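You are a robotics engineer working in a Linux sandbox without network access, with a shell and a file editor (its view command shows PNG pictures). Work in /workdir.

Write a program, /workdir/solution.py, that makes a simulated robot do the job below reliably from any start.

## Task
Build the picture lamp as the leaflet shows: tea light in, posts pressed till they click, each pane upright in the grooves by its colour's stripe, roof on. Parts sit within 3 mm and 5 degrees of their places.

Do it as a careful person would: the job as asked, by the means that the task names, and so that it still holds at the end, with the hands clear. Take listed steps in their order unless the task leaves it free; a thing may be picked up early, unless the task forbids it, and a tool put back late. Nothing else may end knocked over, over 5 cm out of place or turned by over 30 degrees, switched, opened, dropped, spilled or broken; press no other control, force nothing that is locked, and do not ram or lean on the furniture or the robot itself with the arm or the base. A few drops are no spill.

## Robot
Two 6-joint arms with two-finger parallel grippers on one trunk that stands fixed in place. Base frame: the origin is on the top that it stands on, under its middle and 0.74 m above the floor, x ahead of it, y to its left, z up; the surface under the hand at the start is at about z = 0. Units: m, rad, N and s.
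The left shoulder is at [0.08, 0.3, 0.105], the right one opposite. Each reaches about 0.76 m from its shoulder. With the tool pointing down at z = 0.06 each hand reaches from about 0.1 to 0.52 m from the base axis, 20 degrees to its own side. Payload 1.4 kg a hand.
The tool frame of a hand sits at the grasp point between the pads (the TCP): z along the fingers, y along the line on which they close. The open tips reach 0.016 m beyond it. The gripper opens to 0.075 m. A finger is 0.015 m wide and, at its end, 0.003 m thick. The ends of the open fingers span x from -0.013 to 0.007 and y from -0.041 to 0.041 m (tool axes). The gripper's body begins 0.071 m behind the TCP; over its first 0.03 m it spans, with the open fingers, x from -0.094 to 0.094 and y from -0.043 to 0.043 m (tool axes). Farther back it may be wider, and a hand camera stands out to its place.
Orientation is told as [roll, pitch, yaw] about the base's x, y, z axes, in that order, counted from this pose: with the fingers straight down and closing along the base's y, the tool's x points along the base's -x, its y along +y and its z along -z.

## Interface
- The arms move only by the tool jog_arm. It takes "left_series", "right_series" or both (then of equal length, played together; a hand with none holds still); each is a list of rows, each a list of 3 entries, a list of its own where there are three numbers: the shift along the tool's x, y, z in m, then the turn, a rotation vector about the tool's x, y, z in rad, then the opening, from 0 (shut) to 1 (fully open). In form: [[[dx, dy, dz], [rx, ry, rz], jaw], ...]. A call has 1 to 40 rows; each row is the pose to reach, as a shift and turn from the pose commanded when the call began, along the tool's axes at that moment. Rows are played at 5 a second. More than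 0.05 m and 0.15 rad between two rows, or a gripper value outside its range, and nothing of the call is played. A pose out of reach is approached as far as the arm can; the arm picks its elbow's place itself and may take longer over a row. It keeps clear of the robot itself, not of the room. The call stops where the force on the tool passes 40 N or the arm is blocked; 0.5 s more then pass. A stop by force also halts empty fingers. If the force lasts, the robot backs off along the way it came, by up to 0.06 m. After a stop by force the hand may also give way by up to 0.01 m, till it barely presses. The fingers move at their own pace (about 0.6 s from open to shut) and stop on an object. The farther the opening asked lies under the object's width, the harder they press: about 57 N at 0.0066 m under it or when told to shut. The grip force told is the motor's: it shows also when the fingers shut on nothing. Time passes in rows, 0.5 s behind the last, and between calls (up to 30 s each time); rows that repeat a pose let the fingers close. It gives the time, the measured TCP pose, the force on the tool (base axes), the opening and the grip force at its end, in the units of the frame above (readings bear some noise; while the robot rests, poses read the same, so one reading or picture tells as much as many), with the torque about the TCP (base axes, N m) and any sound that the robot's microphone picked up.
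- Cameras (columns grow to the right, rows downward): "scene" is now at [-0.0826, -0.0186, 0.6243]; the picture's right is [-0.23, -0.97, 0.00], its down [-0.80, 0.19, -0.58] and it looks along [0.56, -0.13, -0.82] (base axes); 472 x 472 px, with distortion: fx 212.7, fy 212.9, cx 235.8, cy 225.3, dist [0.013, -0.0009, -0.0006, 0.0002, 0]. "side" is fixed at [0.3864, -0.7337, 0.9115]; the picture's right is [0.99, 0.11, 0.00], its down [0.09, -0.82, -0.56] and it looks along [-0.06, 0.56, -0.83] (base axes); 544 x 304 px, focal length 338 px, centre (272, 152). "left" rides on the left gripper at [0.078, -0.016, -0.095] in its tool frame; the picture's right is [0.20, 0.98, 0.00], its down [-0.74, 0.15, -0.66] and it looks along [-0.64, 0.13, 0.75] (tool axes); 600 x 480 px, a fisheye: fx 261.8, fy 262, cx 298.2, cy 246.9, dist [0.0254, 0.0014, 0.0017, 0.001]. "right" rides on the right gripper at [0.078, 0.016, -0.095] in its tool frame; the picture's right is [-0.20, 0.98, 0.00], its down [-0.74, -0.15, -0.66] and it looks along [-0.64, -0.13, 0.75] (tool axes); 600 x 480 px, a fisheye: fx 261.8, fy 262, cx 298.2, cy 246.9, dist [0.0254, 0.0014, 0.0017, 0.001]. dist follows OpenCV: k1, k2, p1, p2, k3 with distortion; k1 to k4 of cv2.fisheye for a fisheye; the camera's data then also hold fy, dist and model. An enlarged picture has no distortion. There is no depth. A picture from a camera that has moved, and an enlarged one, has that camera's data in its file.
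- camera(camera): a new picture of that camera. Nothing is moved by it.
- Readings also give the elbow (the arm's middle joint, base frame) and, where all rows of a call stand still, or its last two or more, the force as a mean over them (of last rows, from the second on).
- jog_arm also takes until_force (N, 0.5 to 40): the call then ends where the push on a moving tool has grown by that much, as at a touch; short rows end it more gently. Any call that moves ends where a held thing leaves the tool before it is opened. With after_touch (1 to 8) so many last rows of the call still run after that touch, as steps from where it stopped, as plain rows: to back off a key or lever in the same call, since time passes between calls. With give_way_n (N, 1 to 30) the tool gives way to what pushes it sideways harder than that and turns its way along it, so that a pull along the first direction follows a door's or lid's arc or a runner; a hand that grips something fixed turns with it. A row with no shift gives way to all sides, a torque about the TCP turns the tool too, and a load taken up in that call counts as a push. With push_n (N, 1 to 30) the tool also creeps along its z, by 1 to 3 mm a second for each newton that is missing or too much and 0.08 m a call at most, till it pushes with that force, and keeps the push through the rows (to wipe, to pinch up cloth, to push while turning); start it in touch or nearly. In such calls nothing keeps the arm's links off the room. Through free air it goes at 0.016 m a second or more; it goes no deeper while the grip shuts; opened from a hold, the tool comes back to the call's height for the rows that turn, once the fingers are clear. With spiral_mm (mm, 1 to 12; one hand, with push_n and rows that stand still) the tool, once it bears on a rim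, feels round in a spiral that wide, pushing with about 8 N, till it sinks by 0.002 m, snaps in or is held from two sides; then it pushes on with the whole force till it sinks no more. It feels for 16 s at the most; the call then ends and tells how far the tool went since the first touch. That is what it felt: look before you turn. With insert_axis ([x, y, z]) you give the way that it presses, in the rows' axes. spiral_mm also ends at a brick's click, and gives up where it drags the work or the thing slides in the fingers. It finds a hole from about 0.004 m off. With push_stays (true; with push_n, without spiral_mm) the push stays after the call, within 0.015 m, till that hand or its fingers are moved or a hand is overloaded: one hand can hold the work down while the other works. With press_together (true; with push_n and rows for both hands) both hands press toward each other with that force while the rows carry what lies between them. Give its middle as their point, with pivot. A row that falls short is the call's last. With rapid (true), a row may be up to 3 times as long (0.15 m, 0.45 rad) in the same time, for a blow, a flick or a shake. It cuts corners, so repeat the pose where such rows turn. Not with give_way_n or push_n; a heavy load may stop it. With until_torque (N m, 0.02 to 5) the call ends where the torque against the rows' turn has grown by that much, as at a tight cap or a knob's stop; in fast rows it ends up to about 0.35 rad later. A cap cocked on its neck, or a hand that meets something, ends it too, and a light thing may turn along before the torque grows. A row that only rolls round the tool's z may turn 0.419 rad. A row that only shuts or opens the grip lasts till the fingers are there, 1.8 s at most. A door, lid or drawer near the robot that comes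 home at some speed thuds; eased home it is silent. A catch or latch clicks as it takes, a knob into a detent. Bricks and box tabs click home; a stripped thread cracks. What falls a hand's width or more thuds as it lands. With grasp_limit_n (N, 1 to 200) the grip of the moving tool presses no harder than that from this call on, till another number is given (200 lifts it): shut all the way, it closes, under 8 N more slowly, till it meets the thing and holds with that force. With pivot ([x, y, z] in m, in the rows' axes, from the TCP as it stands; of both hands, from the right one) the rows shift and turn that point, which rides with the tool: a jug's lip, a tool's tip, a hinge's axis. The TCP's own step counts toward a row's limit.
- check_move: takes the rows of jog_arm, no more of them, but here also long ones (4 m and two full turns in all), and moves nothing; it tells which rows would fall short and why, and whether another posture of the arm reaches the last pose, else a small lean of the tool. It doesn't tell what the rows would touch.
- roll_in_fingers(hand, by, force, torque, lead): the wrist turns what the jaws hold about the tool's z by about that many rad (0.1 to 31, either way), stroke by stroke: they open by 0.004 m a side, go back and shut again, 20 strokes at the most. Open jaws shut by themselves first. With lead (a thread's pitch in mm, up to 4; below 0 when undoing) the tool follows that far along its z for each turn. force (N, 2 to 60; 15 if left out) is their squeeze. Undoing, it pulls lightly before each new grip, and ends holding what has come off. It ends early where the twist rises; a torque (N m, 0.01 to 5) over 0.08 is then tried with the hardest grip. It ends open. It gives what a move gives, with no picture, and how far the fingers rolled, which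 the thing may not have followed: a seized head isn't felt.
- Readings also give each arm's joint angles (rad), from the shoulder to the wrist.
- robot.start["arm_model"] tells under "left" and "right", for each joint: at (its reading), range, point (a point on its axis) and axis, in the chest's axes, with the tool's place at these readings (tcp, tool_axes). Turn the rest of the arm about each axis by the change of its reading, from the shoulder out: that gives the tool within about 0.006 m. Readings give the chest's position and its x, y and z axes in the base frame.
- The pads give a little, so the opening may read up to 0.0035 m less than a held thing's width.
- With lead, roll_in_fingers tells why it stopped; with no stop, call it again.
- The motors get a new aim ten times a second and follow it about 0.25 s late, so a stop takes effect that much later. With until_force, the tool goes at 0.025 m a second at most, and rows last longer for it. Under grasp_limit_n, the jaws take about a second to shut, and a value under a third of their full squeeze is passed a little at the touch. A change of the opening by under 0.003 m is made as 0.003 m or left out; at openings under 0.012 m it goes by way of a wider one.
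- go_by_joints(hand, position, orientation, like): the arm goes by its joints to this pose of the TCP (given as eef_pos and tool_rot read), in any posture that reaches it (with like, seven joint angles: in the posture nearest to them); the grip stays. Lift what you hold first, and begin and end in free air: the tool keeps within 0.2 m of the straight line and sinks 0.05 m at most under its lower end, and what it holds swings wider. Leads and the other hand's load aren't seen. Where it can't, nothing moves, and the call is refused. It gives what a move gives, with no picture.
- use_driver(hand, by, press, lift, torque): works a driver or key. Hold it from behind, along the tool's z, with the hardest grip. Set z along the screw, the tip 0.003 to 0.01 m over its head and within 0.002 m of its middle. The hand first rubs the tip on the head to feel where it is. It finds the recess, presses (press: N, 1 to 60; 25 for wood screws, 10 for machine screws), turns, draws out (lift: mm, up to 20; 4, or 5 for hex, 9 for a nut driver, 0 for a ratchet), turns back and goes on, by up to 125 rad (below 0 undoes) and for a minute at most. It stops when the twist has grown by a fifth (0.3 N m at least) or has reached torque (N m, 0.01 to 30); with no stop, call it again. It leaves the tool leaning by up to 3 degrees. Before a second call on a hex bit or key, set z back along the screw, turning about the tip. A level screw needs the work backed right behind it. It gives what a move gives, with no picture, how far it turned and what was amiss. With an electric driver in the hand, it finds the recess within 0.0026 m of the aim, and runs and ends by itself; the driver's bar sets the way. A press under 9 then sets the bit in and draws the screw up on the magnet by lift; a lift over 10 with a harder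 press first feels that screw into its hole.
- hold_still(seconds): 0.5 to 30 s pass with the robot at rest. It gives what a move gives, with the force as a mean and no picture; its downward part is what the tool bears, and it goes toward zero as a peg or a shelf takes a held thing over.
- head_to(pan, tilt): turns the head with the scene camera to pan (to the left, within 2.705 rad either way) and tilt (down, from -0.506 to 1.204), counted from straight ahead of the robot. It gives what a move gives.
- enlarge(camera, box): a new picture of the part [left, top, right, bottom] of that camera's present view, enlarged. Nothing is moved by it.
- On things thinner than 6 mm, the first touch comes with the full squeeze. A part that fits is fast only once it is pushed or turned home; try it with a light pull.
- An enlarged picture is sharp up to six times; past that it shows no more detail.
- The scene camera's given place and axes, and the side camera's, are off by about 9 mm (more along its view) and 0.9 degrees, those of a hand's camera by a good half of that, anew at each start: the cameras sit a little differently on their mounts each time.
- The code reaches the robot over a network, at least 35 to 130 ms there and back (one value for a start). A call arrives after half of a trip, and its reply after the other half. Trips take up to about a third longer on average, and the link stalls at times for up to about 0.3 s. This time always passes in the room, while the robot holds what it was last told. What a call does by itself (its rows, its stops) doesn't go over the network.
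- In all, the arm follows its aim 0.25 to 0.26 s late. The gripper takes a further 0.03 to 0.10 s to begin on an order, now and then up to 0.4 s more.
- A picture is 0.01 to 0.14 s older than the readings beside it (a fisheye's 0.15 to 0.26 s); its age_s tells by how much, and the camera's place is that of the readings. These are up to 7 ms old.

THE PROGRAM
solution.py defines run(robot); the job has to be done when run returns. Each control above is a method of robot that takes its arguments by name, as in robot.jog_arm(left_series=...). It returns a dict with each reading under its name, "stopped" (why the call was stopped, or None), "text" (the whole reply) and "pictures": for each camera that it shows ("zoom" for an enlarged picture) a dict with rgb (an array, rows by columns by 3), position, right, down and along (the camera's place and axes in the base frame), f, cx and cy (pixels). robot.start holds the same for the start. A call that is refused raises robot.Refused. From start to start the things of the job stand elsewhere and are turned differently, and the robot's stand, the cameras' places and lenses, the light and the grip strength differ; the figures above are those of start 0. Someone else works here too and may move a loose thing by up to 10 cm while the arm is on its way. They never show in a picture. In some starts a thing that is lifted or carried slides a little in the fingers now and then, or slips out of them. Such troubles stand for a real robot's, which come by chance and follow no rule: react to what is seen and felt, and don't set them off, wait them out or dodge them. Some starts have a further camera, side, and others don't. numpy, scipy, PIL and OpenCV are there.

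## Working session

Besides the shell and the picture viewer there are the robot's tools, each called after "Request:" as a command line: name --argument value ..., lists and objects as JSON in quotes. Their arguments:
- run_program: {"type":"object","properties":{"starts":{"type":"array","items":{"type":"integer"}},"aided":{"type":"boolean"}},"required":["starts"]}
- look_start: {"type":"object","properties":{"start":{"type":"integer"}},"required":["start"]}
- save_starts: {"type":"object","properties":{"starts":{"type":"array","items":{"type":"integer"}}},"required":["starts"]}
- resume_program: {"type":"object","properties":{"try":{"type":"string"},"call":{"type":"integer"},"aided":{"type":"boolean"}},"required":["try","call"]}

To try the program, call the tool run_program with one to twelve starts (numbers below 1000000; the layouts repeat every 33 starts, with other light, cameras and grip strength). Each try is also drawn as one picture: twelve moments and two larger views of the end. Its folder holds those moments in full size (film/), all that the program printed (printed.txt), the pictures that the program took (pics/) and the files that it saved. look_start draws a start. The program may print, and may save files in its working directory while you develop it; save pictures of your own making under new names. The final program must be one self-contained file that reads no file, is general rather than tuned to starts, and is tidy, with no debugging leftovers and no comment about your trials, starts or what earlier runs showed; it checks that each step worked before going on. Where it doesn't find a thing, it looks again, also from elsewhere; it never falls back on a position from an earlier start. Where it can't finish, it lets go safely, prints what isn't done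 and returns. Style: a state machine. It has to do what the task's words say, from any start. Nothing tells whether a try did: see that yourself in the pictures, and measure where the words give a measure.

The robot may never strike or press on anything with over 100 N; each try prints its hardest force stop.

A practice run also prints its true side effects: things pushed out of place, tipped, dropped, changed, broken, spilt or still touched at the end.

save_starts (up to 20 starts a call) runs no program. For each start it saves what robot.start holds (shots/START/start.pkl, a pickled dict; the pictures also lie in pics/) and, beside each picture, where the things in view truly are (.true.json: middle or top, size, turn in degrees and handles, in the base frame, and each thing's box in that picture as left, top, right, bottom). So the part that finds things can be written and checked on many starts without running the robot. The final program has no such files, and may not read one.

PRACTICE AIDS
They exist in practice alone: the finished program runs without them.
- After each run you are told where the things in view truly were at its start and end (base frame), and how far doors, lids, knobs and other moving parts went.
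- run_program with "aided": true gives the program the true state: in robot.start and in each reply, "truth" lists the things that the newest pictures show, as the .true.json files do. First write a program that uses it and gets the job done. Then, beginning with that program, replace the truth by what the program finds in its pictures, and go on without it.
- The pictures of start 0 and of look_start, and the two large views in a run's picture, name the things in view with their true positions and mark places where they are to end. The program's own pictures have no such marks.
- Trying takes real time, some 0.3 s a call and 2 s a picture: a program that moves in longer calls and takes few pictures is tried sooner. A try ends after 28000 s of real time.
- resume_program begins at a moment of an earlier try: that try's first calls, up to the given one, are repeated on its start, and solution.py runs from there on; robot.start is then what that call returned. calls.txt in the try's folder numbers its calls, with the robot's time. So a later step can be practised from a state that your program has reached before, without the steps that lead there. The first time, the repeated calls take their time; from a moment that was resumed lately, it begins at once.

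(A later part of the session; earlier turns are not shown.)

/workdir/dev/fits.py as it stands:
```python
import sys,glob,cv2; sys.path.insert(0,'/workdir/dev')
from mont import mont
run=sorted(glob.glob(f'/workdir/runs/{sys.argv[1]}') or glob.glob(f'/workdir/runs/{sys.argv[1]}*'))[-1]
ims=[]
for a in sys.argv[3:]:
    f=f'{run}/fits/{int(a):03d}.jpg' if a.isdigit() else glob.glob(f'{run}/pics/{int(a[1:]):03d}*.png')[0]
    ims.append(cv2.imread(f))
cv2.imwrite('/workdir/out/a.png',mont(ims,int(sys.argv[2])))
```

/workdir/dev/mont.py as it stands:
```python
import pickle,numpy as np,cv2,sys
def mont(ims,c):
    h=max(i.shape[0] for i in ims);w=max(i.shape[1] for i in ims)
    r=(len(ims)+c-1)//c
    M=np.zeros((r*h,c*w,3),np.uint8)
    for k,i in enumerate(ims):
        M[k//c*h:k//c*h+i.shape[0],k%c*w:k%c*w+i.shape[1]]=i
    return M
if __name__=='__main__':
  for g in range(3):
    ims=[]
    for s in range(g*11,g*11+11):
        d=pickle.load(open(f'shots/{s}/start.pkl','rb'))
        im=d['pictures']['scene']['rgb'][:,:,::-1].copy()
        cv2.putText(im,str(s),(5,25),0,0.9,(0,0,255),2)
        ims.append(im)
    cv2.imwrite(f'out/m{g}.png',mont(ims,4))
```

```bash
cd /workdir; grep -n "c26[0-9]\|c27[0-2]" runs/031_start102/trace.txt | cut -c1-220 | tail -40; ls runs/031_start102/cp | tail; ls runs/031_start102/fits | tail -6
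```

```text
310:  262 c264    jog left 3 {} F [-1.9, 1.3, 23.1] open 0.0151 {'heard': 'snap'}
311:  263 c265 == release
312:  264 c266    jog left 1 {'grasp_limit_n': 200} F [1.8, -1.2, 0.0] open 0.0362 {}
313:  266 c267 == choose
314:  266 c267 == take_bearings
315:  280 c270    fit 136 sup 0.47/1246 [ -1.6  -0.1   3.9 |  0.6  0.9 -0.5] sd [0.1 0.  0.1] match 0.58
316:  280 c270    fit 137 sup 0.47/1132 [  0.1  -0.1   0.1 | -0.1 -0.1 -0.0] sd [0.1 0.  0.1] match 0.59
317:  280 c270 !! SETBACK Setback('the base is not where it was')
318:  280 c270 == recover
319:  283 c271    jog right 1 {'grasp_limit_n': 200} F [-2.2, -4.7, -2.6] open 0.0221 {}
320:  286 c272 == survey
0431_survey.pkl
0482_recover.pkl
0484_survey.pkl
0535_recover.pkl
0537_survey.pkl
0588_recover.pkl
0590_survey.pkl
0641_recover.pkl
0643_finish.pkl
0643_give_up.pkl
135.jpg
135.pkl
136.jpg
136.pkl
137.jpg
137.pkl
```

```bash
cd /workdir; python3 dev/fits.py 031_start102 2 136 137; sed -n 320,360p runs/031_start102/trace.txt | cut -c1-200; cat dev/hook.py
```

```text
  286 c272 == survey
  291 c280 find pic 148 [140. 140.  22.] 0.08 [ 112.9 -681.9    0.6] -159
  291 c280 find pic 148 [189.6  59.6  29.8] 0.83 [222.9 295.3   6.3] -70
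  291 c280 find pic 148 [109.8 159.8  23.9] 0.66 [ 415.1 -224.     1.8] 60
  291 c280 find pic 148 [132.  132.   55.2] 0.78 [415.  328.4  -0.1] -96
  291 c280 find pic 148 [102.   50.4  89.3] 0.72 [604.   19.6   9.1] -81
  308 c287 find pic 149 [140. 140.  22.] 0.09 [818.8 319.2   1.3] -162
  324 c294 find pic 150 [140. 140.  22.] 0.08 [812.3 432.3  -0. ] 26
  324 c303 find pic 151 [140. 140.  22.] 0.08 [ 82.4 339.4  -2.6] 40
  357 c305 find pic 152 [140. 140.  22.] 0.09 [ 208.4 -886.2   -9.6] 96
  374 c307 find pic 153 [140. 140.  22.] 0.02 [ 865.4 -514.6    5.7] -46
  392 c309 find pic 154 [140. 140.  22.] 0.06 [759.4 659.6  -2.5] 27
  415 c312 find pic 155 [140. 140.  22.] 0.09 [ 341.6 -701.7    3.1] -158
  431 c314 find pic 156 [140. 140.  22.] 0.06 [ 680.  -490.     5.5] -18
  448 c316 find pic 157 [140. 140.  22.] 0.09 [ 523.2 -557.2    0.7] -35
  464 c323 find pic 158 [140. 140.  22.] 0.06 [ 626.4 -335.    -2.7] 73
  464 c323 !! SETBACK Setback('the base cannot be found')
  464 c323 == recover
  479 c324    jog right 1 {'grasp_limit_n': 200} F [-1.5, -2.7, -2.4] open 0.0221 {}
  481 c325 == survey
  486 c333 find pic 159 [140. 140.  22.] 0.07 [ 700.5 -696.7   -2.8] 141
  486 c333 find pic 159 [189.6  59.6  29.8] 0.85 [222.8 295.2   6.6] 110
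  486 c333 find pic 159 [109.8 159.8  23.9] 0.65 [ 414.6 -223.9    2.2] 60
  486 c333 find pic 159 [132.  132.   55.2] 0.80 [415.1 328.4  -0.3] -96
  486 c333 find pic 159 [102.   50.4  89.3] 0.72 [604.2  19.5   8.9] -81
  502 c340 find pic 160 [140. 140.  22.] 0.06 [ 28.3 498.2  -1. ] -11
  518 c347 find pic 161 [140. 140.  22.] 0.08 [837.9 364.3  -1.4] -62
  518 c356 find pic 162 [140. 140.  22.] 0.12 [ -79.6 -344.3   -5.4] -168
  550 c358 find pic 163 [140. 140.  22.] 0.09 [ 879.1 -298.7    5.5] 51
  568 c360 find pic 164 [140. 140.  22.] 0.09 [ 842.6 -580.1   -4.8] 132
  584 c362 find pic 165 [140. 140.  22.] 0.14 [579.6 256.9   0.5] -95
  607 c365 find pic 166 [140. 140.  22.] 0.08 [ 347.7 -706.3   -0.7] 35
  625 c367 find pic 167 [140. 140.  22.] 0.06 [ 363.5 -683.5    2.6] 23
  642 c369 find pic 168 [140. 140.  22.] 0.07 [ 570.  -556.5   -4.2] -131
  658 c376 find pic 169 [140. 140.  22.] 0.06 [ 171.9 -642.2    2.7] 26
  658 c376 !! SETBACK Setback('the base cannot be found')
  658 c376 == recover
  673 c377    jog right 1 {'grasp_limit_n': 200} F [-1.0, -2.2, -1.8] open 0.0221 {}
  675 c378 == survey
  680 c386 find pic 170 [140. 140.  22.] 0.07 [805.5 412.1   1.7] -150
  680 c386 find pic 170 [189.6  59.6  29.8] 0.86 [223.2 295.5   6.1] 110
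# ---- development only: traces
import os as _os, pickle as _pickle, time as _time
np.set_printoptions(precision=1,suppress=True,linewidth=200)
_os.makedirs('fits',exist_ok=True)
_log=open('trace.txt','w',buffering=1); _S=dict(n=0,pic=0,time=0,call=0,truth=None,tag='')
def trace(*a): print('%5.0f c%03d'%(_S['time'],_S['call']),*a,file=_log)
def _six(g): return '[%5.1f %5.1f %5.1f | %4.1f %4.1f %4.1f]'%(*(g[:3]*1000),*np.degrees(g[3:]))
class _Robot:
    def __init__(s,r): s._r=r; s.start=r.start; s.Refused=r.Refused; _S['truth']=r.start.get('truth')
    def __getattr__(s,name):
        f=getattr(s._r,name)
        def g(**k):
            r=f(**k); _S['call']+=1; _S['time']=r.get('time_s',_S['time'])
            if r.get('truth'): _S['truth']=r['truth']
            if name=='jog_arm':
                side=[a for a in SIDES if a+'_series' in k][0]
                o={a:b for a,b in k.items() if 'series' not in a}
                ex={a:b for a,b in r.items() if not a.startswith(('left_','right_','chest','head','time_s','pictures','text','truth')) and b is not None}
                ex={a:str(b)[:60] for a,b in ex.items() if not a.startswith('stopped in') and 'joints allow' not in a}
                if o or ex: trace('   jog',side,len(k[side+'_series']),o,'F',r[side+'_force'],'open',r[side+'_opening'],ex)
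            return r
        return g
_Picture=Picture; _os.makedirs('raw',exist_ok=True)
class Picture(_Picture):
    def __init__(s,data,white):
        super().__init__(data,white); _S['pic']+=1; s.number=_S['pic']
        _pickle.dump(({**data,'rgb':cv2.imencode('.jpg',data['rgb'][:,:,::-1],[cv2.IMWRITE_JPEG_QUALITY,97,cv2.IMWRITE_JPEG_SAMPLING_FACTOR,cv2.IMWRITE_JPEG_SAMPLING_FACTOR_444])[1]},white),open('raw/%03d.pkl'%s.number,'wb'))
_Fit=Fit
class Fit(_Fit):
    def __init__(s,pictures,camera,bodies,spread,screens=(),*a,**k):
        super().__init__(pictures,camera,bodies,spread,screens,*a,**k)
        if _S.get('quiet'): return
        _S['n']+=1; p=pictures[0]
        trace('   fit',_S['n'],'sup %.2f/%d'%(s.support,s.count),_six(gap(pose(apply(inv(s.motion),s.centre)),s.motion@pose(apply(inv(s.motion),s.centre)))),'sd',np.sqrt(np.diag(np.linalg.inv(s.information+np.eye(6))))[:3]*1000,'match %.2f'%s.match)
        ims=[]
        for p in pictures:
            im=(np.clip(p.rgb/1.3,0,1)**0.6*255).astype('u1')[:,:,::-1].copy()
            e=Edges([(sh,s.motion@T) for sh,T in bodies],camera[:3,3],screens)
            for q,o in zip(np.clip(p.pixels(apply(inv(camera),e.points)),-1e4,1e4),e.outline): cv2.circle(im,(int(q[0]*16),int(q[1]*16)),9 if p.model is None else 3,(255,0,255) if o else (255,255,0),-1,cv2.LINE_AA,4)
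            cv2.putText(im,'%d c%d %.2f'%(_S['n'],_S['call'],s.support),(4,14),0,0.5,(0,0,255),1)
            ims.append(np.pad(im,((0,600-len(im)),(0,0),(0,0))))
        cv2.imwrite('fits/%03d.jpg'%_S['n'],np.hstack(ims),[cv2.IMWRITE_JPEG_QUALITY,85])
        names={id(v):n for n,v in globals().items() if isinstance(v,Shape)}
        names.update({id(v):f'PANES[{c}]' for c,v in PANES.items()}); names.update({id(v):f'FINGERS[{c}]' for c,v in FINGERS.items()})
        nm=lambda bs:[(names.get(id(sh),'BASE'),T) for sh,T in bs]
        _pickle.dump(dict(call=_S['call'],camera=camera,bodies=nm(bodies),screens=nm(screens),spread=spread,a=a,k=k,motion=s.motion,pics=[p.number for p in pictures],truth=_S['truth']),open('fits/%03d.pkl'%_S['n'],'wb'))
_upd=Belief.update
def _update(s,arm,group,*a):
    seen=inv(arm.tool)@a[0]; q=arm.posture
    m=_upd(s,arm,group,*a); trace('   kf',arm.side,group.name,'chi %.1f'%m,'off',np.degrees(arm.errors[:6]),'slop',_six(arm.errors[6:]),'at',group.T[:2,3]*1000,'%.1f'%np.degrees(heading(group.T)))
    _pickle.dump((arm.side,group.name,q,seen,a[1:],arm.load is not None),_looks); _looks.flush()
    return m
_looks=open('looks.pkl','wb')
Belief.update=_update

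class _Pk(_pickle.Pickler):
    def persistent_id(s,o):
        if isinstance(o,_Robot): return 'robot'
        if isinstance(o,(Shape,Kind)):
            for n,v in globals().items():
                if v is o: return n
            for c,v in PANES.items():
                if v is o: return 'PANES[%d]'%c
class _Un(_pickle.Unpickler):
    def persistent_load(s,n): return _S['robot'] if n=='robot' else eval(n)
    def find_class(s,m,n): return globals()[n] if n in ('Job','Bench','Arm','Group','Belief','Step','Plan','Shape','Lens','Picture','Setback','Chain') else super().find_class(m,n)
import sys as _sys, types as _types
def _wrap(name):
    f=getattr(Job,name)
    def g(s,*a,**k):
        try:
            _sys.modules.setdefault(Job.__module__,_types.ModuleType('m')).__dict__.update({n:v for n,v in globals().items() if isinstance(v,type)})
            os_=_os.makedirs('cp',exist_ok=True); f_=open('cp/%04d_%s.pkl'%(_S['call'],name),'wb'); _Pk(f_).dump((s,name,_S['call'])); f_.close()
        except Exception as e: trace('no checkpoint',repr(e))
        p=s.plan
        trace('==',name,*([p.step.name,p.arm.side,'tilt %.0f'%np.degrees(lean_of(p.grip@pose(R=DOWN))),'z %.0f'%(p.grip[2,3]*1000),'cost %.2f'%p.cost] if name=='reach' else []))
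        return f(s,*a,**k)
    setattr(Job,name,g)
for _n in 'prepare survey choose take_bearings reach grasp carry line_up enter withdraw lower press_home set_down release inspect turn_lamp finish recover give_up rethink put_back lay_down'.split():
    if hasattr(Job,_n): _wrap(_n)
_watch=Job.watch
def _w(s,*a,**k):
    r=_watch(s,*a,**k); arm=s.plan.arm; g=gap(np.eye(4),inv(s.plan.target.T@s.plan.seat)@arm.held[1]); R=(s.plan.target.T@s.plan.seat)[:3,:3].T
    trace('watch',r,'rot',np.degrees(g[3:]),'F',R@arm.force,'lag',R@gap(arm.reading,arm.command)[:3]*1000,'inhand',_six(gap(inv(s.plan.grip),arm.load[1])),'open %.1f'%(arm.opening*1000))
    return r
Job.watch=_w
_note=Job.note
def _n(s,e): trace('!! SETBACK',repr(e)); print('DEV c%d'%_S['call'],str(e)[:150]); _note(s,e if isinstance(e,Setback) else Setback(str(e)))
Job.note=_n
_fh=fit_held
def fit_held(pics,camera,tool,shape,seat,screens,touched):
    _S['quiet']=1; m,T=_fh(pics,camera,tool,shape,seat,screens,touched); _S['quiet']=0
    Fit(pics,camera,[(shape,tool@T)],[1e-7]*6,screens,(0.4,),tool[:3,:3],tool[:3,3])
    g=gap(np.eye(4),T@inv(seat))
    if norm(g[:3:2])>.001 or abs(g[4])>.02: trace('SLIP',_six(np.append(g[:3]@seat[:3,:3],g[3:])),'%.2f'%m,'touched'*touched)
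    return m,T
_find=find
def find(p,b,sc):
    _S['quiet']=1; m,T=_find(p,b,sc); _S['quiet']=0; trace('find pic',p.number,(b[0][0].high-b[0][0].low)*1000,'%.2f'%m,*(() if T is None else (T[:3,3]*1000,'%.0f'%np.degrees(heading(T))))); return m,T
_mp=Bench.measure_part
def _m(s,arm,pics,g,name,*a):
    T,sup=_mp(s,arm,pics,g,name,*a); trace('part',g.name,name,'%.2f'%sup,_six(gap(g.parts[name][1],T))); return T,sup
Bench.measure_part=_m
_run=run
def run(robot):
    t=_time.process_time(); _S['robot']=_Robot(robot)
    try:
        if robot.start.get('time_s',0)>0.5:
            job,name,_S['call']=_Un(open(open('/workdir/dev/resume.txt').read().strip(),'rb')).load()
            Job.__new__=lambda c,r: job; Job.__init__=lambda s,r: None; Job.prepare=lambda s: getattr(job,name)
        _run(_S['robot'])
    except Exception as e:
        import traceback; trace(traceback.format_exc()); print('DEV',repr(e))
    finally: trace('cpu',_time.process_time()-t)
```

View /workdir/out/a.png

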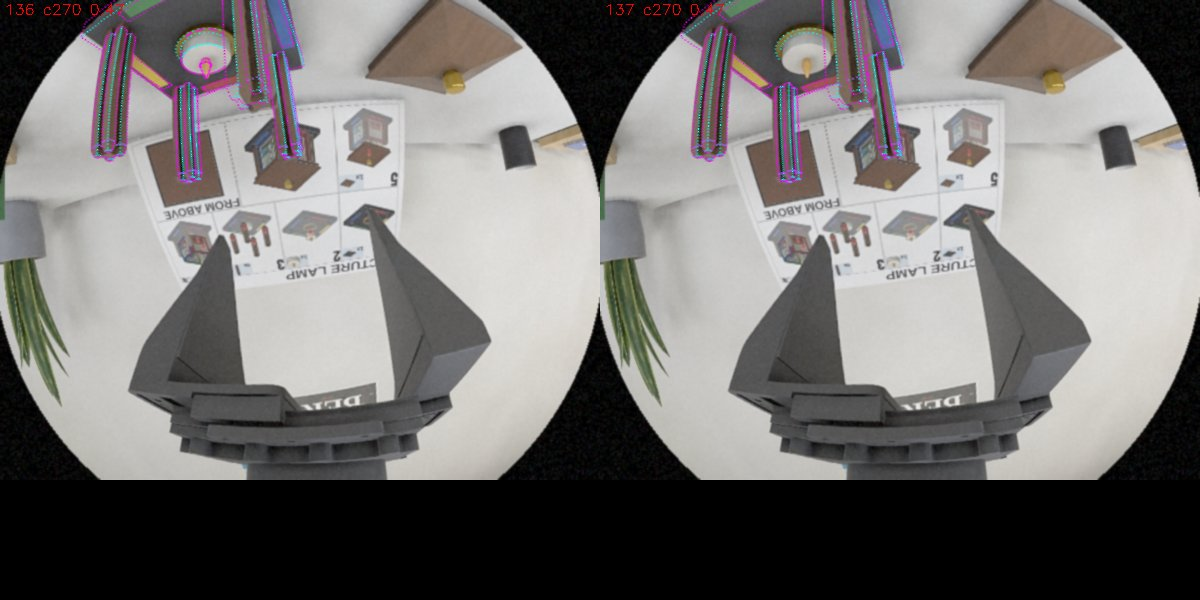

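```bash
cd /workdir; cat src/i_plans.py src/h_world.py
```

```text
# ---------------------------------------------------------------- choosing arm and grasp

TURNS, TURN_LEFT_OVER = np.radians(np.arange(-48, 49, 8)), np.radians(25)


def grip(tilt, height, along=0.0, yaw=0.0):
    """The tool's pose in a part's frame: from above, tilted by some degrees with the camera on the lower side."""
    return pose(R=rz(np.radians(yaw))) @ pose(np.array([along, 0, height]) * MM, ry(-np.radians(tilt)) @ DOWN)


def backed(T, distance):
    """The tool drawn back from a grasp, halfway between its own axis and straight up."""
    return shifted(T, unit(UP - T[:3, 2]) * distance)


def turned(T, angle):
    return T @ pose(R=rz(angle))


@dataclasses.dataclass(eq=False)
class Kind:
    """How a kind of part is handled; lengths in mm.

    A part with a chamfered foot goes in upright and is wiggled on its way down. Any other goes in tilted, with
    its lowest corner where it has room. It is wiggled toward that corner and then set upright, which finds a
    tight fit from farther off than its play. Places in the opening are told as how far aside and how far
    toward the camera they lie.
    """
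    grips: list     # tool poses in the part's frame, each with a cost
    turns: int      # in how many ways round it fits alike
    width: float    # the jaws on it
    opening: float  # the jaws round it
    squeeze: float  # N
    lift: float     # how far it rises to come free
    entry: float    # how far above its seat it meets the lamp
    slot: float     # how far above its place it meets its holder
    corner: tuple   # the corner that goes in first
    tilt: float     # rad
    inset: tuple    # where it is lowered
    aim: float      # how well it has to be lined up with that place
    dip: float      # how deep the corner goes there
    wiggle: list    # the places that it is then sent to, each with how much deeper
    bite: float     # how deep the part is when it is set upright

    def ways(self, T):
        return [turned(T, 2 * np.pi * k / self.turns) for k in range(self.turns)]


LIGHT_KIND = Kind(
    grips=[(grip(tilt, 8 + np.hypot(16, 7.3) * np.cos(np.radians(abs(tilt) - 25)), -1 - tilt / 6), abs(tilt - 10) / 40)
           for tilt in (10, 20, 0, 30, 38, 45, -10, -20)],
    turns=18, width=38, opening=60, squeeze=5, lift=30, entry=RING_TOP - DECK, slot=0, corner=(0, 0),
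    tilt=0, inset=(0, 0), aim=1, dip=1.5, bite=5,
    wiggle=[(2, 0, 0), (0, 2, 0.3), (-2, 0, 0.6), (0, -2, 0.9), (2, 0, 1.2), (0, 2, 1.5), (-1.5, 0, 1.8), (0, 0, 2)])
POST_KIND = Kind(
    grips=[(grip(tilt, 94), abs(tilt - 25) / 40 + (tilt > 45)) for tilt in (10, 20, 30, 37, 44, 51, 58, 0, -10)],
    turns=4, width=16, opening=36, squeeze=200, lift=40, entry=PEG, slot=15, corner=(0, 0),
    tilt=0, inset=(0, 0.5), aim=0.7, dip=2, bite=6,
    wiggle=[(2, 0, 0), (0, 2, 0.3), (-2, 0, 0.6), (0, -2, 0.9), (2, 0, 1.2), (0, 2, 1.5), (-1.5, 0, 1.8), (0, 0, 2)])
PANE_KIND = Kind(
    grips=[(grip(tilt, height, along), abs(tilt - 30) / 50 + abs(height - 80) / 80 + abs(along) / 60)
           for tilt, height, along in [(10, 80, -10), (20, 80, 0), (30, 80, 0), (40, 80, 0), (50, 88, 0), (58, 91, 0),
                                       (20, 64, 0), (30, 64, 0), (40, 64, 0), (20, 50, 0), (45, 89, -18),
                                       (55, 90, -18), (0, 64, 18), (-15, 64, 18)]],
    turns=2, width=PANE_THICK, opening=22, squeeze=200, lift=30, entry=POST_LENGTH - PEG, slot=19,
    corner=(0, PANE_HALF), tilt=0.11, inset=(0, -1.8), aim=1.2, dip=3, bite=12,
    wiggle=[(0, 0, 0), (1, 1.5, 0), (-1, 2.5, 0.3), (0.6, 3.2, 0.8), (0, 3.2, 1.6), (0, 3, 2.5)])
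ROOF_KIND = Kind(
    grips=[(grip(tilt, 54, -2, yaw), abs(tilt - 30) / 40 + abs(yaw) / 200)
           for tilt in (10, 20, 30, 40, 50) for yaw in (0, -22, 22, 45)],
    turns=4, width=2 * KNOB_RADIUS, opening=44, squeeze=200, lift=30, entry=ROOF_SEAT, slot=0,
    corner=(SKIRT_HALF, SKIRT_HALF), tilt=0.1, inset=(3, 3), aim=1.5, dip=4, bite=7,
    wiggle=[(1, 1, 0), (-1.5, 0, 0), (0, -1.5, 0.3), (-2, -2, 0.6), (-2, -2, 1)])


@dataclasses.dataclass(eq=False)
class Step:
    """A part that the lamp needs: its seat in the lamp's frame, and the group that has it."""
    name: str
    kind: Kind
    shape: Shape
    seat: np.ndarray
    source: Group
    done: bool = False

    def stock(self):
        """The parts that would do, by name, with their poses in the source's frame."""
        if self.source.T is None:
            return {}
        if self.source.shape is self.shape:
            return {None: np.eye(4)}
        return {name: T for name, (shape, T) in self.source.parts.items() if shape is self.shape}


def undone(steps):
    return [step for step in steps if not step.done]


@dataclasses.dataclass(eq=False)
class Plan:
    """Which arm takes which part of the source with which grip, and to which seat in the target.

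    name, slot: what the part is called in the source and in the target.
    turn: the way round that the part is taken. mirror: on which side of the seat the arm's shoulder is.
    """
    cost: float
    step: Step = None
    arm: Arm = None
    name: object = None
    turn: np.ndarray = None
    grip: np.ndarray = None
    seat: np.ndarray = None
    mirror: float = 1.0
    source: Group = None
    target: Group = None
    slot: object = None

    @property
    def entry(self):
        return self.step.kind.slot if self.target is self.step.source else self.step.kind.entry

    def point(self, place):
        """A place in the opening, in the seat's frame."""
        return np.array([-place[1], self.mirror * place[0], 0.0]) * MM

    def place(self, offset):
        """The place in the opening that lies so many mm along the seat's axes."""
        return np.array([self.mirror * offset[1], -offset[0]])

    @property
    def corner(self):
        return self.point(self.step.kind.corner)

    def poised(self, height, place=(0, 0), tilt=0.0):
        """The part's pose in the lamp's frame, with its leading corner so high over a place."""
        return self.seat @ pose(self.corner + self.point(place) + UP * height * MM,
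                                rot(np.cross(UP, unit(self.corner)) * tilt)) @ pose(-self.corner)


def stance_cost(chain, poses, room, hand):
    """How awkward some tool poses are: zero with the joints and the hand well clear, infinite if impossible."""
    angles = [chain.joints(T) for T in poses]
    spare = min(slack(q) for q in angles)
    if spare < 0.02:
        return np.inf
    clear = min(room.spare(chain.side, T, hand) for T in poses)
    if clear < 1 * MM:
        return np.inf
    twisted, stretched = 0.2 * angles[0][4] ** 2 + 0.05 * angles[0][5] ** 2, max(0, 1.0 - angles[0][2])
    return 2 * max(0, 1 - spare / 0.2) ** 2 + 2 * max(0, 1 - clear / 0.008) ** 2 + twisted + stretched


def pick_cost(kind, chain, tool, room):
    poses = [tool, shifted(tool, UP * kind.lift * MM * 0.7)] + [chain.eased(backed(tool, way), 0.2) for way in (0.03, 0.06)]
    return stance_cost(chain, poses, room, hand_balls(chain.side, kind.opening))


def place_cost(plan, lamp, room):
    kind, chain = plan.step.kind, plan.arm.chain
    poses = [lamp @ plan.poised(height, kind.inset, tilt) @ plan.grip for height, tilt in
             ((0, 0), (kind.entry - kind.bite, 0), (kind.entry - kind.bite, kind.tilt), (kind.entry + 10, kind.tilt))]
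    return stance_cost(chain, poses + [backed(poses[0], 0.04)], room, hand_balls(chain.side, kind.opening))


def cheapest(plans):
    return min(plans, key=lambda plan: plan.cost, default=Plan(np.inf))


def seated(plan, seat, target, room):
    """The plan, with the best way round to set its part into a seat of a target at some pose."""
    shoulder = apply(inv(target), SHOULDER[plan.arm.side])
    options = [dataclasses.replace(plan, seat=T, mirror=np.copysign(1, apply(inv(T), shoulder)[1]))
               for T in plan.step.kind.ways(seat)]
    return cheapest(dataclasses.replace(way, cost=plan.cost + place_cost(way, target, room)) for way in options)


class Planner:
    """Weighs the ways to do the steps, for the bench as it stands; failures counts what has gone wrong before."""

    def __init__(self, bench, failures):
        self.bench, self.failures = bench, failures
        self.rooms = {arm: bench.room(arm) for arm in bench.arms}
        self.pick = functools.cache(self.pick)

    def choices(self, step, grips):
        """The arms and grips for a step, the cheapest first."""
        return sorted((Plan(cost + 0.3 * (arm is not self.bench.out) + self.failures[step.name, arm, id(G)]
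                            + 0.3 * self.failures[step.name, arm], step, arm, grip=G, source=step.source,
                            target=self.bench.lamp, slot=step.name)
                       for arm in self.bench.arms for G, cost in grips), key=lambda plan: plan.cost)

    def room(self, arm, lamp, present=()):
        """The room with the lamp at some pose, and the parts of some steps counted as in it."""
        group = self.bench.lamp
        parts = [(group.shape, np.eye(4)), *group.parts.values(), *((step.shape, step.seat) for step in present)]
        return self.bench.room(arm, group, [(shape, lamp @ T) for shape, T in parts])

    def pick(self, step, arm, grip_bytes):
        """The best way to take a part for a step with some grip."""
        kind, G = step.kind, np.frombuffer(grip_bytes).reshape(4, 4)
        return cheapest(Plan(pick_cost(kind, arm.chain, step.source.T @ T @ turn @ G, self.rooms[arm]), name=name, turn=turn)
                        for name, T in step.stock().items() for turn in kind.ways(np.eye(4)))

    def plan(self, step, lamp, present=()):
        """The best plan for a step, with the lamp at some pose."""
        kind, best = step.kind, Plan(np.inf)
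        rooms = {arm: self.room(arm, lamp, present) for arm in self.bench.arms}
        for plan in self.choices(step, kind.grips):
            if plan.cost < best.cost:
                pick = self.pick(step, plan.arm, plan.grip.tobytes())
                plan.cost, plan.name, plan.turn = plan.cost + pick.cost, pick.name, pick.turn
                if plan.cost < best.cost:
                    best = cheapest([best, seated(plan, step.seat, lamp, rooms[plan.arm])])
        return best

    def turning(self, posts, start, end):
        """How to take hold of a post to turn the lamp between two angles, counted from how it stands."""
        bench, best = self.bench, Plan(np.inf)
        around = Room(bench.bodies(bench.lamp))
        for angle in np.linspace(start, end, 12)[1:]:
            rim = apply(turned(bench.lamp.T, angle), square(70, DECK / 2))
            if around.clearance(np.column_stack([rim, np.zeros(4)])) < 4 * MM:
                return best
        stances = [turned(bench.lamp.T, angle) for angle in np.linspace(start, end, 4)]
        rooms = {arm: [self.room(arm, T) for T in stances] for arm in bench.arms}
        for plan in (plan for step in posts for plan in self.choices(step, POST_KIND.grips[1:5])):
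            for seat in POST_KIND.ways(plan.step.seat):
                worst = 0.0
                for T, room in zip(stances, rooms[plan.arm]):
                    if plan.cost + worst < best.cost:
                        worst = max(worst, pick_cost(POST_KIND, plan.arm.chain, T @ seat @ plan.grip, room))
                best = cheapest([best, dataclasses.replace(plan, cost=plan.cost + worst, seat=seat)])
        return best

    def arrange(self, posts, pairs, now):
        """By how much to turn the lamp now, and which panes to set then.

        The wrist cannot hold a pane upright that faces the arm squarely. So one facing pair of panes may go in
        with the lamp turned any way, and the other pair with the lamp back near the way it stood.
        now: how far the lamp is turned from that way.
        """
        lamp, pairs = self.bench.lamp.T, sorted(pairs, key=len)
        panes, toll = pairs[0] + pairs[1], 1 + self.failures["turn"]

        @functools.cache
        def cost(pair, turn):
            return sum(self.plan(step, turned(lamp, turn - now), panes).cost for step in pairs[pair])

        @functools.cache
        def effort(start, end):
            return 0 if start == end else toll + abs(end - start) / 2 + self.turning(posts, start - now, end - now).cost

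        if cost(0, now) + cost(1, now) < 0.8 * len(panes) and abs(now) < TURN_LEFT_OVER:
            return 0.0, panes
        turns = [now, *TURNS] if len(pairs[1]) == 2 else [now]
        options = sorted((cost(pair, first) + cost(1 - pair, last) + toll * (first != now) + toll * (last != first),
                          pair, first, last)
                         for pair in ((0, 1) if len(pairs[0]) == 2 else (0,))
                         for first in (turns if pairs[0] else [now]) for last in turns if abs(last) < TURN_LEFT_OVER)
        best = np.inf, 0.0, panes
        for least, pair, first, last in options:
            if least < best[0]:
                total = cost(pair, first) + cost(1 - pair, last) + effort(now, first) + effort(first, last)
                if total < best[0]:
                    best = (total, first - now, pairs[pair]) if pairs[pair] else (total, last - now, pairs[1])
        return best[1:]
# ---------------------------------------------------------------- what is known

class Group:
    """A thing that stands on the table, with the parts that it holds, each as shape and pose in its frame.

    slots: the poses that its parts may have. clarity: how well a hand's camera is expected to make it out.
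    """

    def __init__(self, name, shape, slots=(), shapes=()):
        self.name, self.shape, self.slots, self.T, self.clarity = name, shape, slots, None, 0.0
        self.parts = dict(enumerate(zip(shapes, slots)))

    def contents(self, without=None):
        """Its bodies in its own frame."""
        return [(self.shape, np.eye(4))] + [part for name, part in self.parts.items() if name != without]

    def bodies(self, without=None):
        return moved(self.contents(without), self.T)

    def part(self, name):
        """The pose of one of its parts, or of itself."""
        return np.eye(4) if name is None else self.parts[name][1]

    def take_stock(self, picture, T, screens):
        """Reads from a picture that shows the group at a pose which part is in which slot, and the stripes' colours."""
        shapes = [shape for shape, _ in self.parts.values()]
        if PANES[PAINT] in shapes:
            shapes = [PANES[colour] for colour in PANE_COLOURS]
        if self.slots:
            self.parts = max(({slot: (shape, self.slots[slot]) for slot, shape in zip(order, shapes)}
                              for order in itertools.permutations(range(len(self.slots)), len(shapes))),
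                             key=lambda parts: resemblance(picture, [(self.shape, T), *moved(parts.values(), T)], screens))
        if PAINT in self.shape.materials:
            self.shape = max(map(base_shape, itertools.permutations(PANE_COLOURS)),
                             key=lambda shape: resemblance(picture, [(shape, T)], screens))

    def split(self):
        """The bodies that are rigid with the group, and those that have play in it."""
        firm = [shape is self.shape or (shape is POST and self.shape is not POST_HOLDER) for shape, _ in self.bodies()]
        return tuple([body for body, flag in zip(self.bodies(), firm) if flag == wanted] for wanted in (True, False))


class Belief:
    """A Kalman filter over the errors of both arms and the places of the groups."""

    OFFSETS = np.array([0.013, 0.012, 0.016, 0.055, 0.04, 0.05])
    SLOP = np.array([0.002] * 3 + [0.008] * 3)

    def __init__(self, arms, groups):
        self.index = {arm: slice(12 * k, 12 * k + 12) for k, arm in enumerate(arms)}
        self.index.update({group: slice(24 + 3 * k, 27 + 3 * k) for k, group in enumerate(groups)})
        self.P = np.diag(np.concatenate([self.OFFSETS, self.SLOP] * 2 + [[0, 0, 0]] * len(groups)) ** 2)
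        self.last, self.sighted = {arm: arm.posture for arm in arms}, set()

    def doubt(self, group, shift, turn):
        """Notes that a group may have moved."""
        part = self.index[group]
        self.P[part, part] += np.diag([shift, shift, turn]) ** 2

    def renew(self, groups):
        """Notes that some groups have been placed by one camera from afar, with an error that they share."""
        used = np.r_[tuple(self.index[group] for group in groups)]
        self.P[used], self.P[:, used] = 0, 0
        self.P[np.ix_(used, used)] = np.tile(np.diag([0.011, 0.011, 0.015]) ** 2, (len(groups),) * 2)
        for group in groups:
            self.doubt(group, 0.005, 0.025)

    def unsettle(self, arm):
        """Notes that a load may have bent an arm."""
        part = slice(self.index[arm].start + 6, self.index[arm].stop)
        self.P[part, part] += np.diag(self.SLOP ** 2)

    def age(self, arm):
        """The farther an arm has moved since its last look, the less its local error still holds."""
        keep = np.exp(-norm(arm.posture - self.last[arm]) / 1.5 - 0.01)
        part = slice(self.index[arm].start + 6, self.index[arm].stop)
        self.P[part] *= keep
        self.P[:, part] *= keep
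        self.P[part, part] += np.diag(self.SLOP ** 2) * (1 - keep ** 2)
        arm.errors[6:] *= keep
        self.last[arm] = arm.posture

    def update(self, arm, group, seen, centre, information):
        """Takes in that the arm's camera has seen the group at a pose, with that information about the centre."""
        relative, anchor = inv(arm.tool) @ seen, apply(inv(seen), centre)

        def miss(x):
            placed = twist(np.array([*x[12:14], 0, 0, 0, x[14]]), group.T[:3, 3]) @ group.T
            return gap(placed @ pose(anchor),
                       arm.true_pose(arm.reading, arm.errors + x[:12]) @ relative @ pose(anchor))

        noise = np.linalg.inv(information + np.eye(6)) + np.diag([1e-4] * 3 + [1e-3] * 3) ** 2
        used = np.r_[self.index[arm], self.index[group]]
        x, H = np.zeros(len(self.P)), np.zeros((6, len(self.P)))
        for attempt in range(4):
            now = miss(x[used])
            H[:, used] = np.stack([miss(x[used] + step) - now for step in np.eye(15) * 1e-6], 1) / 1e-6
            if attempt == 0 and now @ np.linalg.solve(H @ self.P @ H.T + noise, now) > 30:
                self.doubt(group, norm(now[:2]), abs(now[5]))
                self.unsettle(arm)
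            S, surprise = H @ self.P @ H.T + noise, H @ x - now
            gain = self.P @ H.T @ np.linalg.inv(S)
            x = gain @ surprise
        self.P = self.P - gain @ S @ gain.T
        self.sighted.add(arm)
        for thing, part in self.index.items():
            if isinstance(thing, Arm):
                thing.errors = thing.errors + x[part]
            elif thing.T is not None:
                thing.T = twist(np.array([*x[part][:2], 0, 0, 0, x[part][2]]), thing.T[:3, 3]) @ thing.T
        return surprise @ np.linalg.solve(S, surprise)
```

```bash
cd /workdir; cat src/c_parts.py; cat src/g_arm.py
```

```text
# ---------------------------------------------------------------- the parts (measures in mm)

DECK, RING_TOP, SOCKET = 19.0, 25.0, 48.0
POST_LENGTH, PEG, POST_HALF = 110.0, 10.0, 8.0
PANE_HALF, PANE_THICK, PANE_HEIGHT = 43.5, 3.0, 98.0
LIGHT_RADIUS, LIGHT_HEIGHT = 19.0, 18.4
ROOF_HEIGHT, KNOB_RADIUS, SKIRT, SKIRT_HALF, ROOF_SEAT = 55.2, 10.6, 13.0, 57.0, 9.0
POST_SLOTS, PANE_SLOTS, SLOT_FLOOR = (-67.5, -22.5, 22.5, 67.5), (-63.0, -21.0, 21.0, 63.0), 5.0
# Sections of a finger along the tool's z: z, its span in x, its inner and outer face.
FINGER = np.array([(-48, -61.4, 7.5, 3.1, 23), (-11.3, -28.3, 7.4, 0.8, 7.6), (2.1, -16.2, 7.2, 0, 5.4),
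                   (16, -3.7, 7.3, 0, 2.8)])


def base_shape(colours):
    """The base, with stripes of these colours on its sides +x, +y, -x and -y."""
    shape = Shape(3)
    shape.screen(circle(19.8, DECK, 12), circle(19.8, RING_TOP, 12), DARK)
    shape.solid(square(70, 3), square(70, DECK), DARK)
    for R, colour in zip(QUARTERS, colours):
        shape.solid(oblong(56, 67.1, -33.1, 33.1, DECK) @ R.T, oblong(56, 67.1, -33.1, 33.1, DECK + 0.6) @ R.T,
                    colour, SMOOTH, SMOOTH)
        shape.pitch = 1.2 * MM
        shape.mark((square(5.4, DECK) + [SOCKET * MM, SOCKET * MM, 0]) @ R.T, DARK, CREASE)
        shape.pitch = 3 * MM
    shape.mark(circle(24.1, RING_TOP), BRASS, CREASE)
    shape.mark(circle(19.8, RING_TOP), BRASS, CREASE, inside=False)
    return shape.done([(70, 70, 0, DECK)])


def post_shape():
    shape = Shape(1.2)
    neck = POST_LENGTH - 6
    shape.solid(square(3, 0), square(5, 2), BROWN, SMOOTH, SMOOTH)
    shape.solid(square(5, 2), square(5, PEG), BROWN, rims=SMOOTH)
    shape.pitch = 2 * MM
    shape.solid(square(4, PEG), square(4, POST_LENGTH), BROWN, SMOOTH, SMOOTH)
    for R in QUARTERS:
        foot, shoulder = (oblong(2.1, POST_HALF, 2.1, POST_HALF, z) @ R.T for z in (PEG, neck))
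        shape.solid(foot, shoulder, BROWN)
        shape.solid(shoulder, oblong(3.4, 6.9, 3.4, 6.9, POST_LENGTH) @ R.T, BROWN)
    return shape.done()


def pane_shape(colour):
    """A pane is mostly seen edge-on, where its short edges tell the most; so these get many points."""
    shape = Shape(2.5)
    w, t = PANE_HALF, PANE_THICK / 2
    shape.solid(oblong(-w, w, -t, t, 0), oblong(-w, w, -t, t, PANE_HEIGHT), colour, SMOOTH, SMOOTH)
    shape.face_rows = [row for row in shape.face_rows if abs(row[0]) > 33 * MM or abs(row[2] - 47 * MM) > 39 * MM]
    shape.edge_rows += [[row[0], y * MM, *row[2:]] for row in shape.edge_rows if abs(row[4]) > 0.9
                        for y in np.linspace(-0.8, 0.8, 14)]
    for R in QUARTERS[::2]:
        window = np.array([[-32.6, -t, 8.8], [32.6, -t, 8.8], [32.6, -t, 85.2], [-32.6, -t, 85.2]]) * MM
        shape.mark(window @ R.T, colour, inside=False)
    return shape.done()


def light_shape():
    shape = Shape(1.5)
    shape.solid(circle(LIGHT_RADIUS - 1.5, 0), circle(LIGHT_RADIUS, 1.5), LIGHT, SMOOTH, SMOOTH)
    shape.solid(circle(LIGHT_RADIUS, 1.5), circle(LIGHT_RADIUS, LIGHT_HEIGHT), LIGHT, SMOOTH)
    for (r0, z0), (r1, z1) in itertools.pairwise([(2.6, LIGHT_HEIGHT), (4.4, 24.2), (0.9, 36)]):
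        shape.solid(circle(r0, z0, 12), circle(r1, z1, 12), FLAME, SMOOTH, SMOOTH)
    return shape.done([(15, 15, 0, LIGHT_HEIGHT), (4, 4, 0, 36)])


def roof_shape():
    shape = Shape(3)
    shape.solid(square(62, 0), square(66, SKIRT), BROWN, SMOOTH, SMOOTH)
    shape.solid(square(66, SKIRT), square(66, 16), BROWN, SMOOTH, SMOOTH)
    shape.solid(square(66, 16), square(10, 36.3), BROWN, rims=SMOOTH)
    shape.pitch = 1.5 * MM
    shape.solid(circle(KNOB_RADIUS, 39.6, 24), circle(KNOB_RADIUS, ROOF_HEIGHT, 24), BRASS, SMOOTH, SMOOTH)
    return shape.done([(66, 66, 0, 18), (48, 48, 0, 24), (30, 30, 0, 30), (9, 9, 0, ROOF_HEIGHT)])


def block_shape(half_x, half_y, height, slots=()):
    shape = Shape(3.5)
    shape.solid(*(oblong(-half_x, half_x, -half_y, half_y, z) for z in (0, height)), WOOD)
    shape.pitch = 6 * MM
    for slot in slots:
        shape.mark(oblong(*slot, height), WOOD, inside=False)
    return shape.done()


def leaflet_shape():
    """The leaning card, known by the brown square printed on it; the wall stands behind it."""
    shape = Shape(3)
    shape.solid(oblong(-51, 51, -25, -24, 15.7), oblong(-51, 51, 24.4, 25.4, 105), BROWN, SMOOTH, SMOOTH)
    shape.done()
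    shape.blocks = [(pose([-0.126, 0.044, 0.131], rx(-0.506)), np.array([0.22, 0.012, 0.16])),
                    (pose([-0.126, 0.42, 0.5]), np.array([0.6, 0.2, 1.0]))]
    return shape


def finger_shape(sign):
    """One finger in the tool frame, with the jaws shut; sign tells on which side of y it lies."""
    shape = Shape(2)
    loops = [oblong(x0, x1, *sorted((sign * inner, sign * outer)), z) for z, x0, x1, inner, outer in FINGER]
    for lower, upper in itertools.pairwise(loops):
        shape.solid(lower, upper, DARK, SMOOTH, SMOOTH)
    shape.edge_rows = [row for row in shape.edge_rows if abs(row[5]) > 0.3 or row[2] > 15.9 * MM]
    return shape.done()


def palm_shape():
    shape = Shape(20)
    shape.solid(oblong(-94, 8, -48, 48, -85), oblong(-94, 8, -48, 48, -58), DARK)
    return shape.done()


POST, TEA_LIGHT, ROOF, LEAFLET, PALM = post_shape(), light_shape(), roof_shape(), leaflet_shape(), palm_shape()
PANES = {colour: pane_shape(colour) for colour in (*PANE_COLOURS, PAINT)}
POST_HOLDER = block_shape(94.8, 29.8, 29.8, [(x - 8.65, x + 8.65, -8.65, 8.65) for x in POST_SLOTS])
PANE_HOLDER = block_shape(54.9, 79.9, 23.9, [(-44.3, 44.3, y - 2, y + 2) for y in PANE_SLOTS])
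FINGERS = {sign: finger_shape(sign) for sign in (-1, 1)}
# ---------------------------------------------------------------- the arms

STROKE = 0.075
STIFFNESS = np.array([200, 200, 170, 38, 25, 15])


class Setback(Exception):
    """A step did not work out."""


class Arm:
    """One arm. Poses here are true ones; errors holds how far the readings are off.

    errors: six joint offsets, then a shift and a turn of the tool that hold only near its present posture.
    """

    def __init__(self, robot, side):
        self.robot, self.side, self.nominal, self.clicked = robot, side, NOMINAL[side], False
        self.note(robot.start)
        self.home = self.posture
        wide = robot.start["pictures"].get(side) or robot.camera(camera=side)["pictures"][side]
        self.lens, self.white = Lens(wide), table_colour(wide["rgb"])
        self.mount = self.given_mount = inv(self.reading) @ self.lens.T
        self.errors, self.jaw, self.command = np.zeros(12), STROKE, self.reading
        self.load, self.touched, self.finger_fit = None, False, 0.0

    def note(self, reply):
        turn = Rotation.from_euler("xyz", reply[f"{self.side}_tool_rot"]).as_matrix()
        self.reading = pose(reply[f"{self.side}_eef_pos"], turn @ DOWN)
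        self.opening, self.force = reply[f"{self.side}_opening"], np.array(reply[f"{self.side}_force"])
        self.torque = np.array(reply[f"{self.side}_wrist_torque"])
        self.clicked |= any(sound in str(reply.get("heard")) for sound in ("snap", "click"))
        return reply

    def true_pose(self, reading, errors):
        T = Chain(self.side, errors[:6], self.home).forward(self.nominal.joints(reading))
        return twist(errors[6:], T[:3, 3]) @ T

    @property
    def chain(self):
        return Chain(self.side, self.errors[:6], self.home)

    @property
    def tool(self):
        return self.true_pose(self.reading, self.errors)

    @property
    def aim(self):
        return self.true_pose(self.command, self.errors)

    @property
    def held(self):
        """The load as a body."""
        return self.load[0], self.tool @ self.load[1]

    @property
    def camera(self):
        return self.tool @ self.mount

    @property
    def posture(self):
        return self.nominal.joints(self.reading)

    def shift_load(self, shift):
        """Notes that the load is truly so far from where it was thought to be."""
        self.load = self.load[0], shifted(self.load[1], shift @ self.tool[:3, :3])

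    def reading_at(self, T):
        chain = self.chain
        q = chain.joints(chain.eased(pose(T[:3, 3] - self.errors[6:9], rot(-self.errors[9:]) @ T[:3, :3]), 0.005))
        return self.nominal.forward(np.clip(q, JOINT_LOW + 0.005, JOINT_HIGH - 0.005))

    def hand_bodies(self):
        fingers = [(shape, pose([0, sign * self.opening / 2, 0])) for sign, shape in FINGERS.items()]
        return [(shape, self.tool @ T) for shape, T in fingers + [(PALM, np.eye(4))]]

    def balls(self):
        hand = hand_balls(self.side, round(max(self.jaw, self.opening) / MM))
        return hand if self.load is None else np.vstack([hand, load_balls(*self.load)])

    def play(self, poses, touching=False, **options):
        """Moves through the poses, one to a row, and gives the last reply.

        In free air, part of the distance by which the hand trails its last command is made up for.
        """
        self.touched |= touching
        if not touching:
            self.command = twist(0.6 * gap(self.command, self.reading), self.command[:3, 3]) @ self.command
        way = []
        for A, B in itertools.pairwise([self.command, *map(self.reading_at, poses)]):
            step = gap(A, B)
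            count = int(max(norm(step[:3]) / 0.048, norm(step[3:]) / 0.145)) + 1
            way += [twist(step * (k + 1) / count, A[:3, 3]) @ A for k in range(count)]
        for first in range(0, len(way), 40):
            aims = way[first:first + 40]
            rows = [[D[:3, 3].tolist(), rotvec(D[:3, :3]).tolist(), float(self.jaw / STROKE)]
                    for D in (inv(self.command) @ aim for aim in aims)]
            reply = self.note(self.robot.jog_arm(**{f"{self.side}_series": rows}, **options))
            if reply["stopped"] or any("out of reach" in key for key in reply):
                self.command = self.reading
                break
            self.command = aims[-1]
        return reply

    def follow(self, poses, speed=0.04, rest=2, **options):
        """Moves along closely spaced poses, by so many metres a row at most, starting and ending gently."""
        steps = [gap(A, B) for A, B in itertools.pairwise(poses)]
        way = np.cumsum([0] + [max(norm(step[:3]), norm(step[3:]) * 0.3, 1e-9) for step in steps])
        marks, stride = [0.0], 0.0
        while marks[-1] < way[-1]:
            stride = min(speed, stride + 0.012, max(0.55 * (way[-1] - marks[-1]), 0.004))
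            marks.append(min(marks[-1] + stride, way[-1]))
        rows = []
        for at in np.interp(marks[1:], way, np.arange(len(way))):
            k = min(int(at), len(steps) - 1)
            rows.append(twist(steps[k] * (at - k), poses[k][:3, 3]) @ poses[k])
        return self.play(rows + rows[-1:] * rest, **options)

    def go(self, *poses, **options):
        """Moves in straight lines through free air."""
        self.check(self.follow([self.tool, *poses], **options), poses[-1])

    def travel(self, goal, room):
        """Moves to some joint angles by a way that keeps clear of the room."""
        way = find_way(self.chain, self.posture, goal, room, self.balls()) if slack(goal) > -0.05 else None
        if way is None:
            raise Setback(f"there is no free way for the {self.side} arm")
        self.sweep(way)

    def sweep(self, way):
        """Moves through some joint angles."""
        angles = [a + (b - a) * t for a, b in itertools.pairwise(way)
                  for t in np.linspace(0, 1, int(norm(b - a) / 0.05) + 2)[1:]]
        self.go(*map(self.chain.forward, angles))

    def check(self, reply, goal):
        if reply["stopped"] or norm(self.tool[:3, 3] - goal[:3, 3]) > 0.015:
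            raise Setback(f"the {self.side} arm fell short: {reply['stopped'] or 'out of reach'}")

    def press(self, poses):
        """Moves through the poses while touching something."""
        if self.play(poses, touching=True)["stopped"]:
            raise Setback(f"the {self.side} hand has met too much resistance")

    def push(self, point, force, more):
        """Bends the soft joints so that the hand presses straight down at a point, by more than the present force."""
        down = np.append(-UP, np.cross(point - self.tool[:3, 3], -UP))
        wrench = down * more + 0.5 * (down * force + np.append(self.force, self.torque))
        forward, q = self.chain.forward, self.chain.joints(self.aim)
        J = np.stack([gap(forward(q), forward(q + step)) for step in np.eye(6) * 1e-6], 1) / 1e-6
        bend = J.T @ wrench / STIFFNESS
        return self.play([forward(q + bend * share) for share in (0.5, 1, 1)], touching=True)

    def pull(self, rise):
        """Lifts the load a little; tells whether it comes free. One that is fast is eased back."""
        start = self.tool
        self.follow([start, shifted(start, UP * rise)], 0.008, touching=True)
        if self.force[2] > -9:
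            return True
        self.follow([self.aim, start], 0.004, touching=True)
        return False

    def set_jaw(self, opening, **options):
        self.jaw = opening
        return self.play([self.aim], touching=True, **options)

    def picture(self, points=None):
        """A wide picture, or one enlarged round some points."""
        if points is None:
            data = self.robot.camera(camera=self.side)["pictures"][self.side]
        else:
            data = enlarged(self.robot, self.side, self.lens, apply(inv(self.camera), points))
        picture = Picture(data, self.white)
        self.reading = picture.T @ inv(self.given_mount)
        return picture

    def calibrate(self):
        """Finds the camera's true place on the hand from the sight of the open fingers."""
        spot = corners([-0.025, -0.052, -0.03], [0.015, 0.052, 0.024])
        picture = self.picture(apply(self.tool, spot))
        fingers = [(shape, pose([0, sign * self.opening / 2, 0])) for sign, shape in FINGERS.items()]
        camera = self.given_mount
        slides = grid(0.012, 0.001, camera[:3, :3], np.arange(-12, 13, 3) * MM)
        guess = slides[Pattern(fingers, camera[:3, 3], margin=1.2 * MM).scores(picture, camera, slides).argmax()]
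        fit = Fit([picture], camera, [(shape, guess @ T) for shape, T in fingers], [0.005] * 3 + [0.002] * 3,
                  centre=camera[:3, 3])
        if fit.support > max(self.finger_fit, 0.5):
            self.mount, self.finger_fit = inv(fit.motion @ guess) @ camera, fit.support
```

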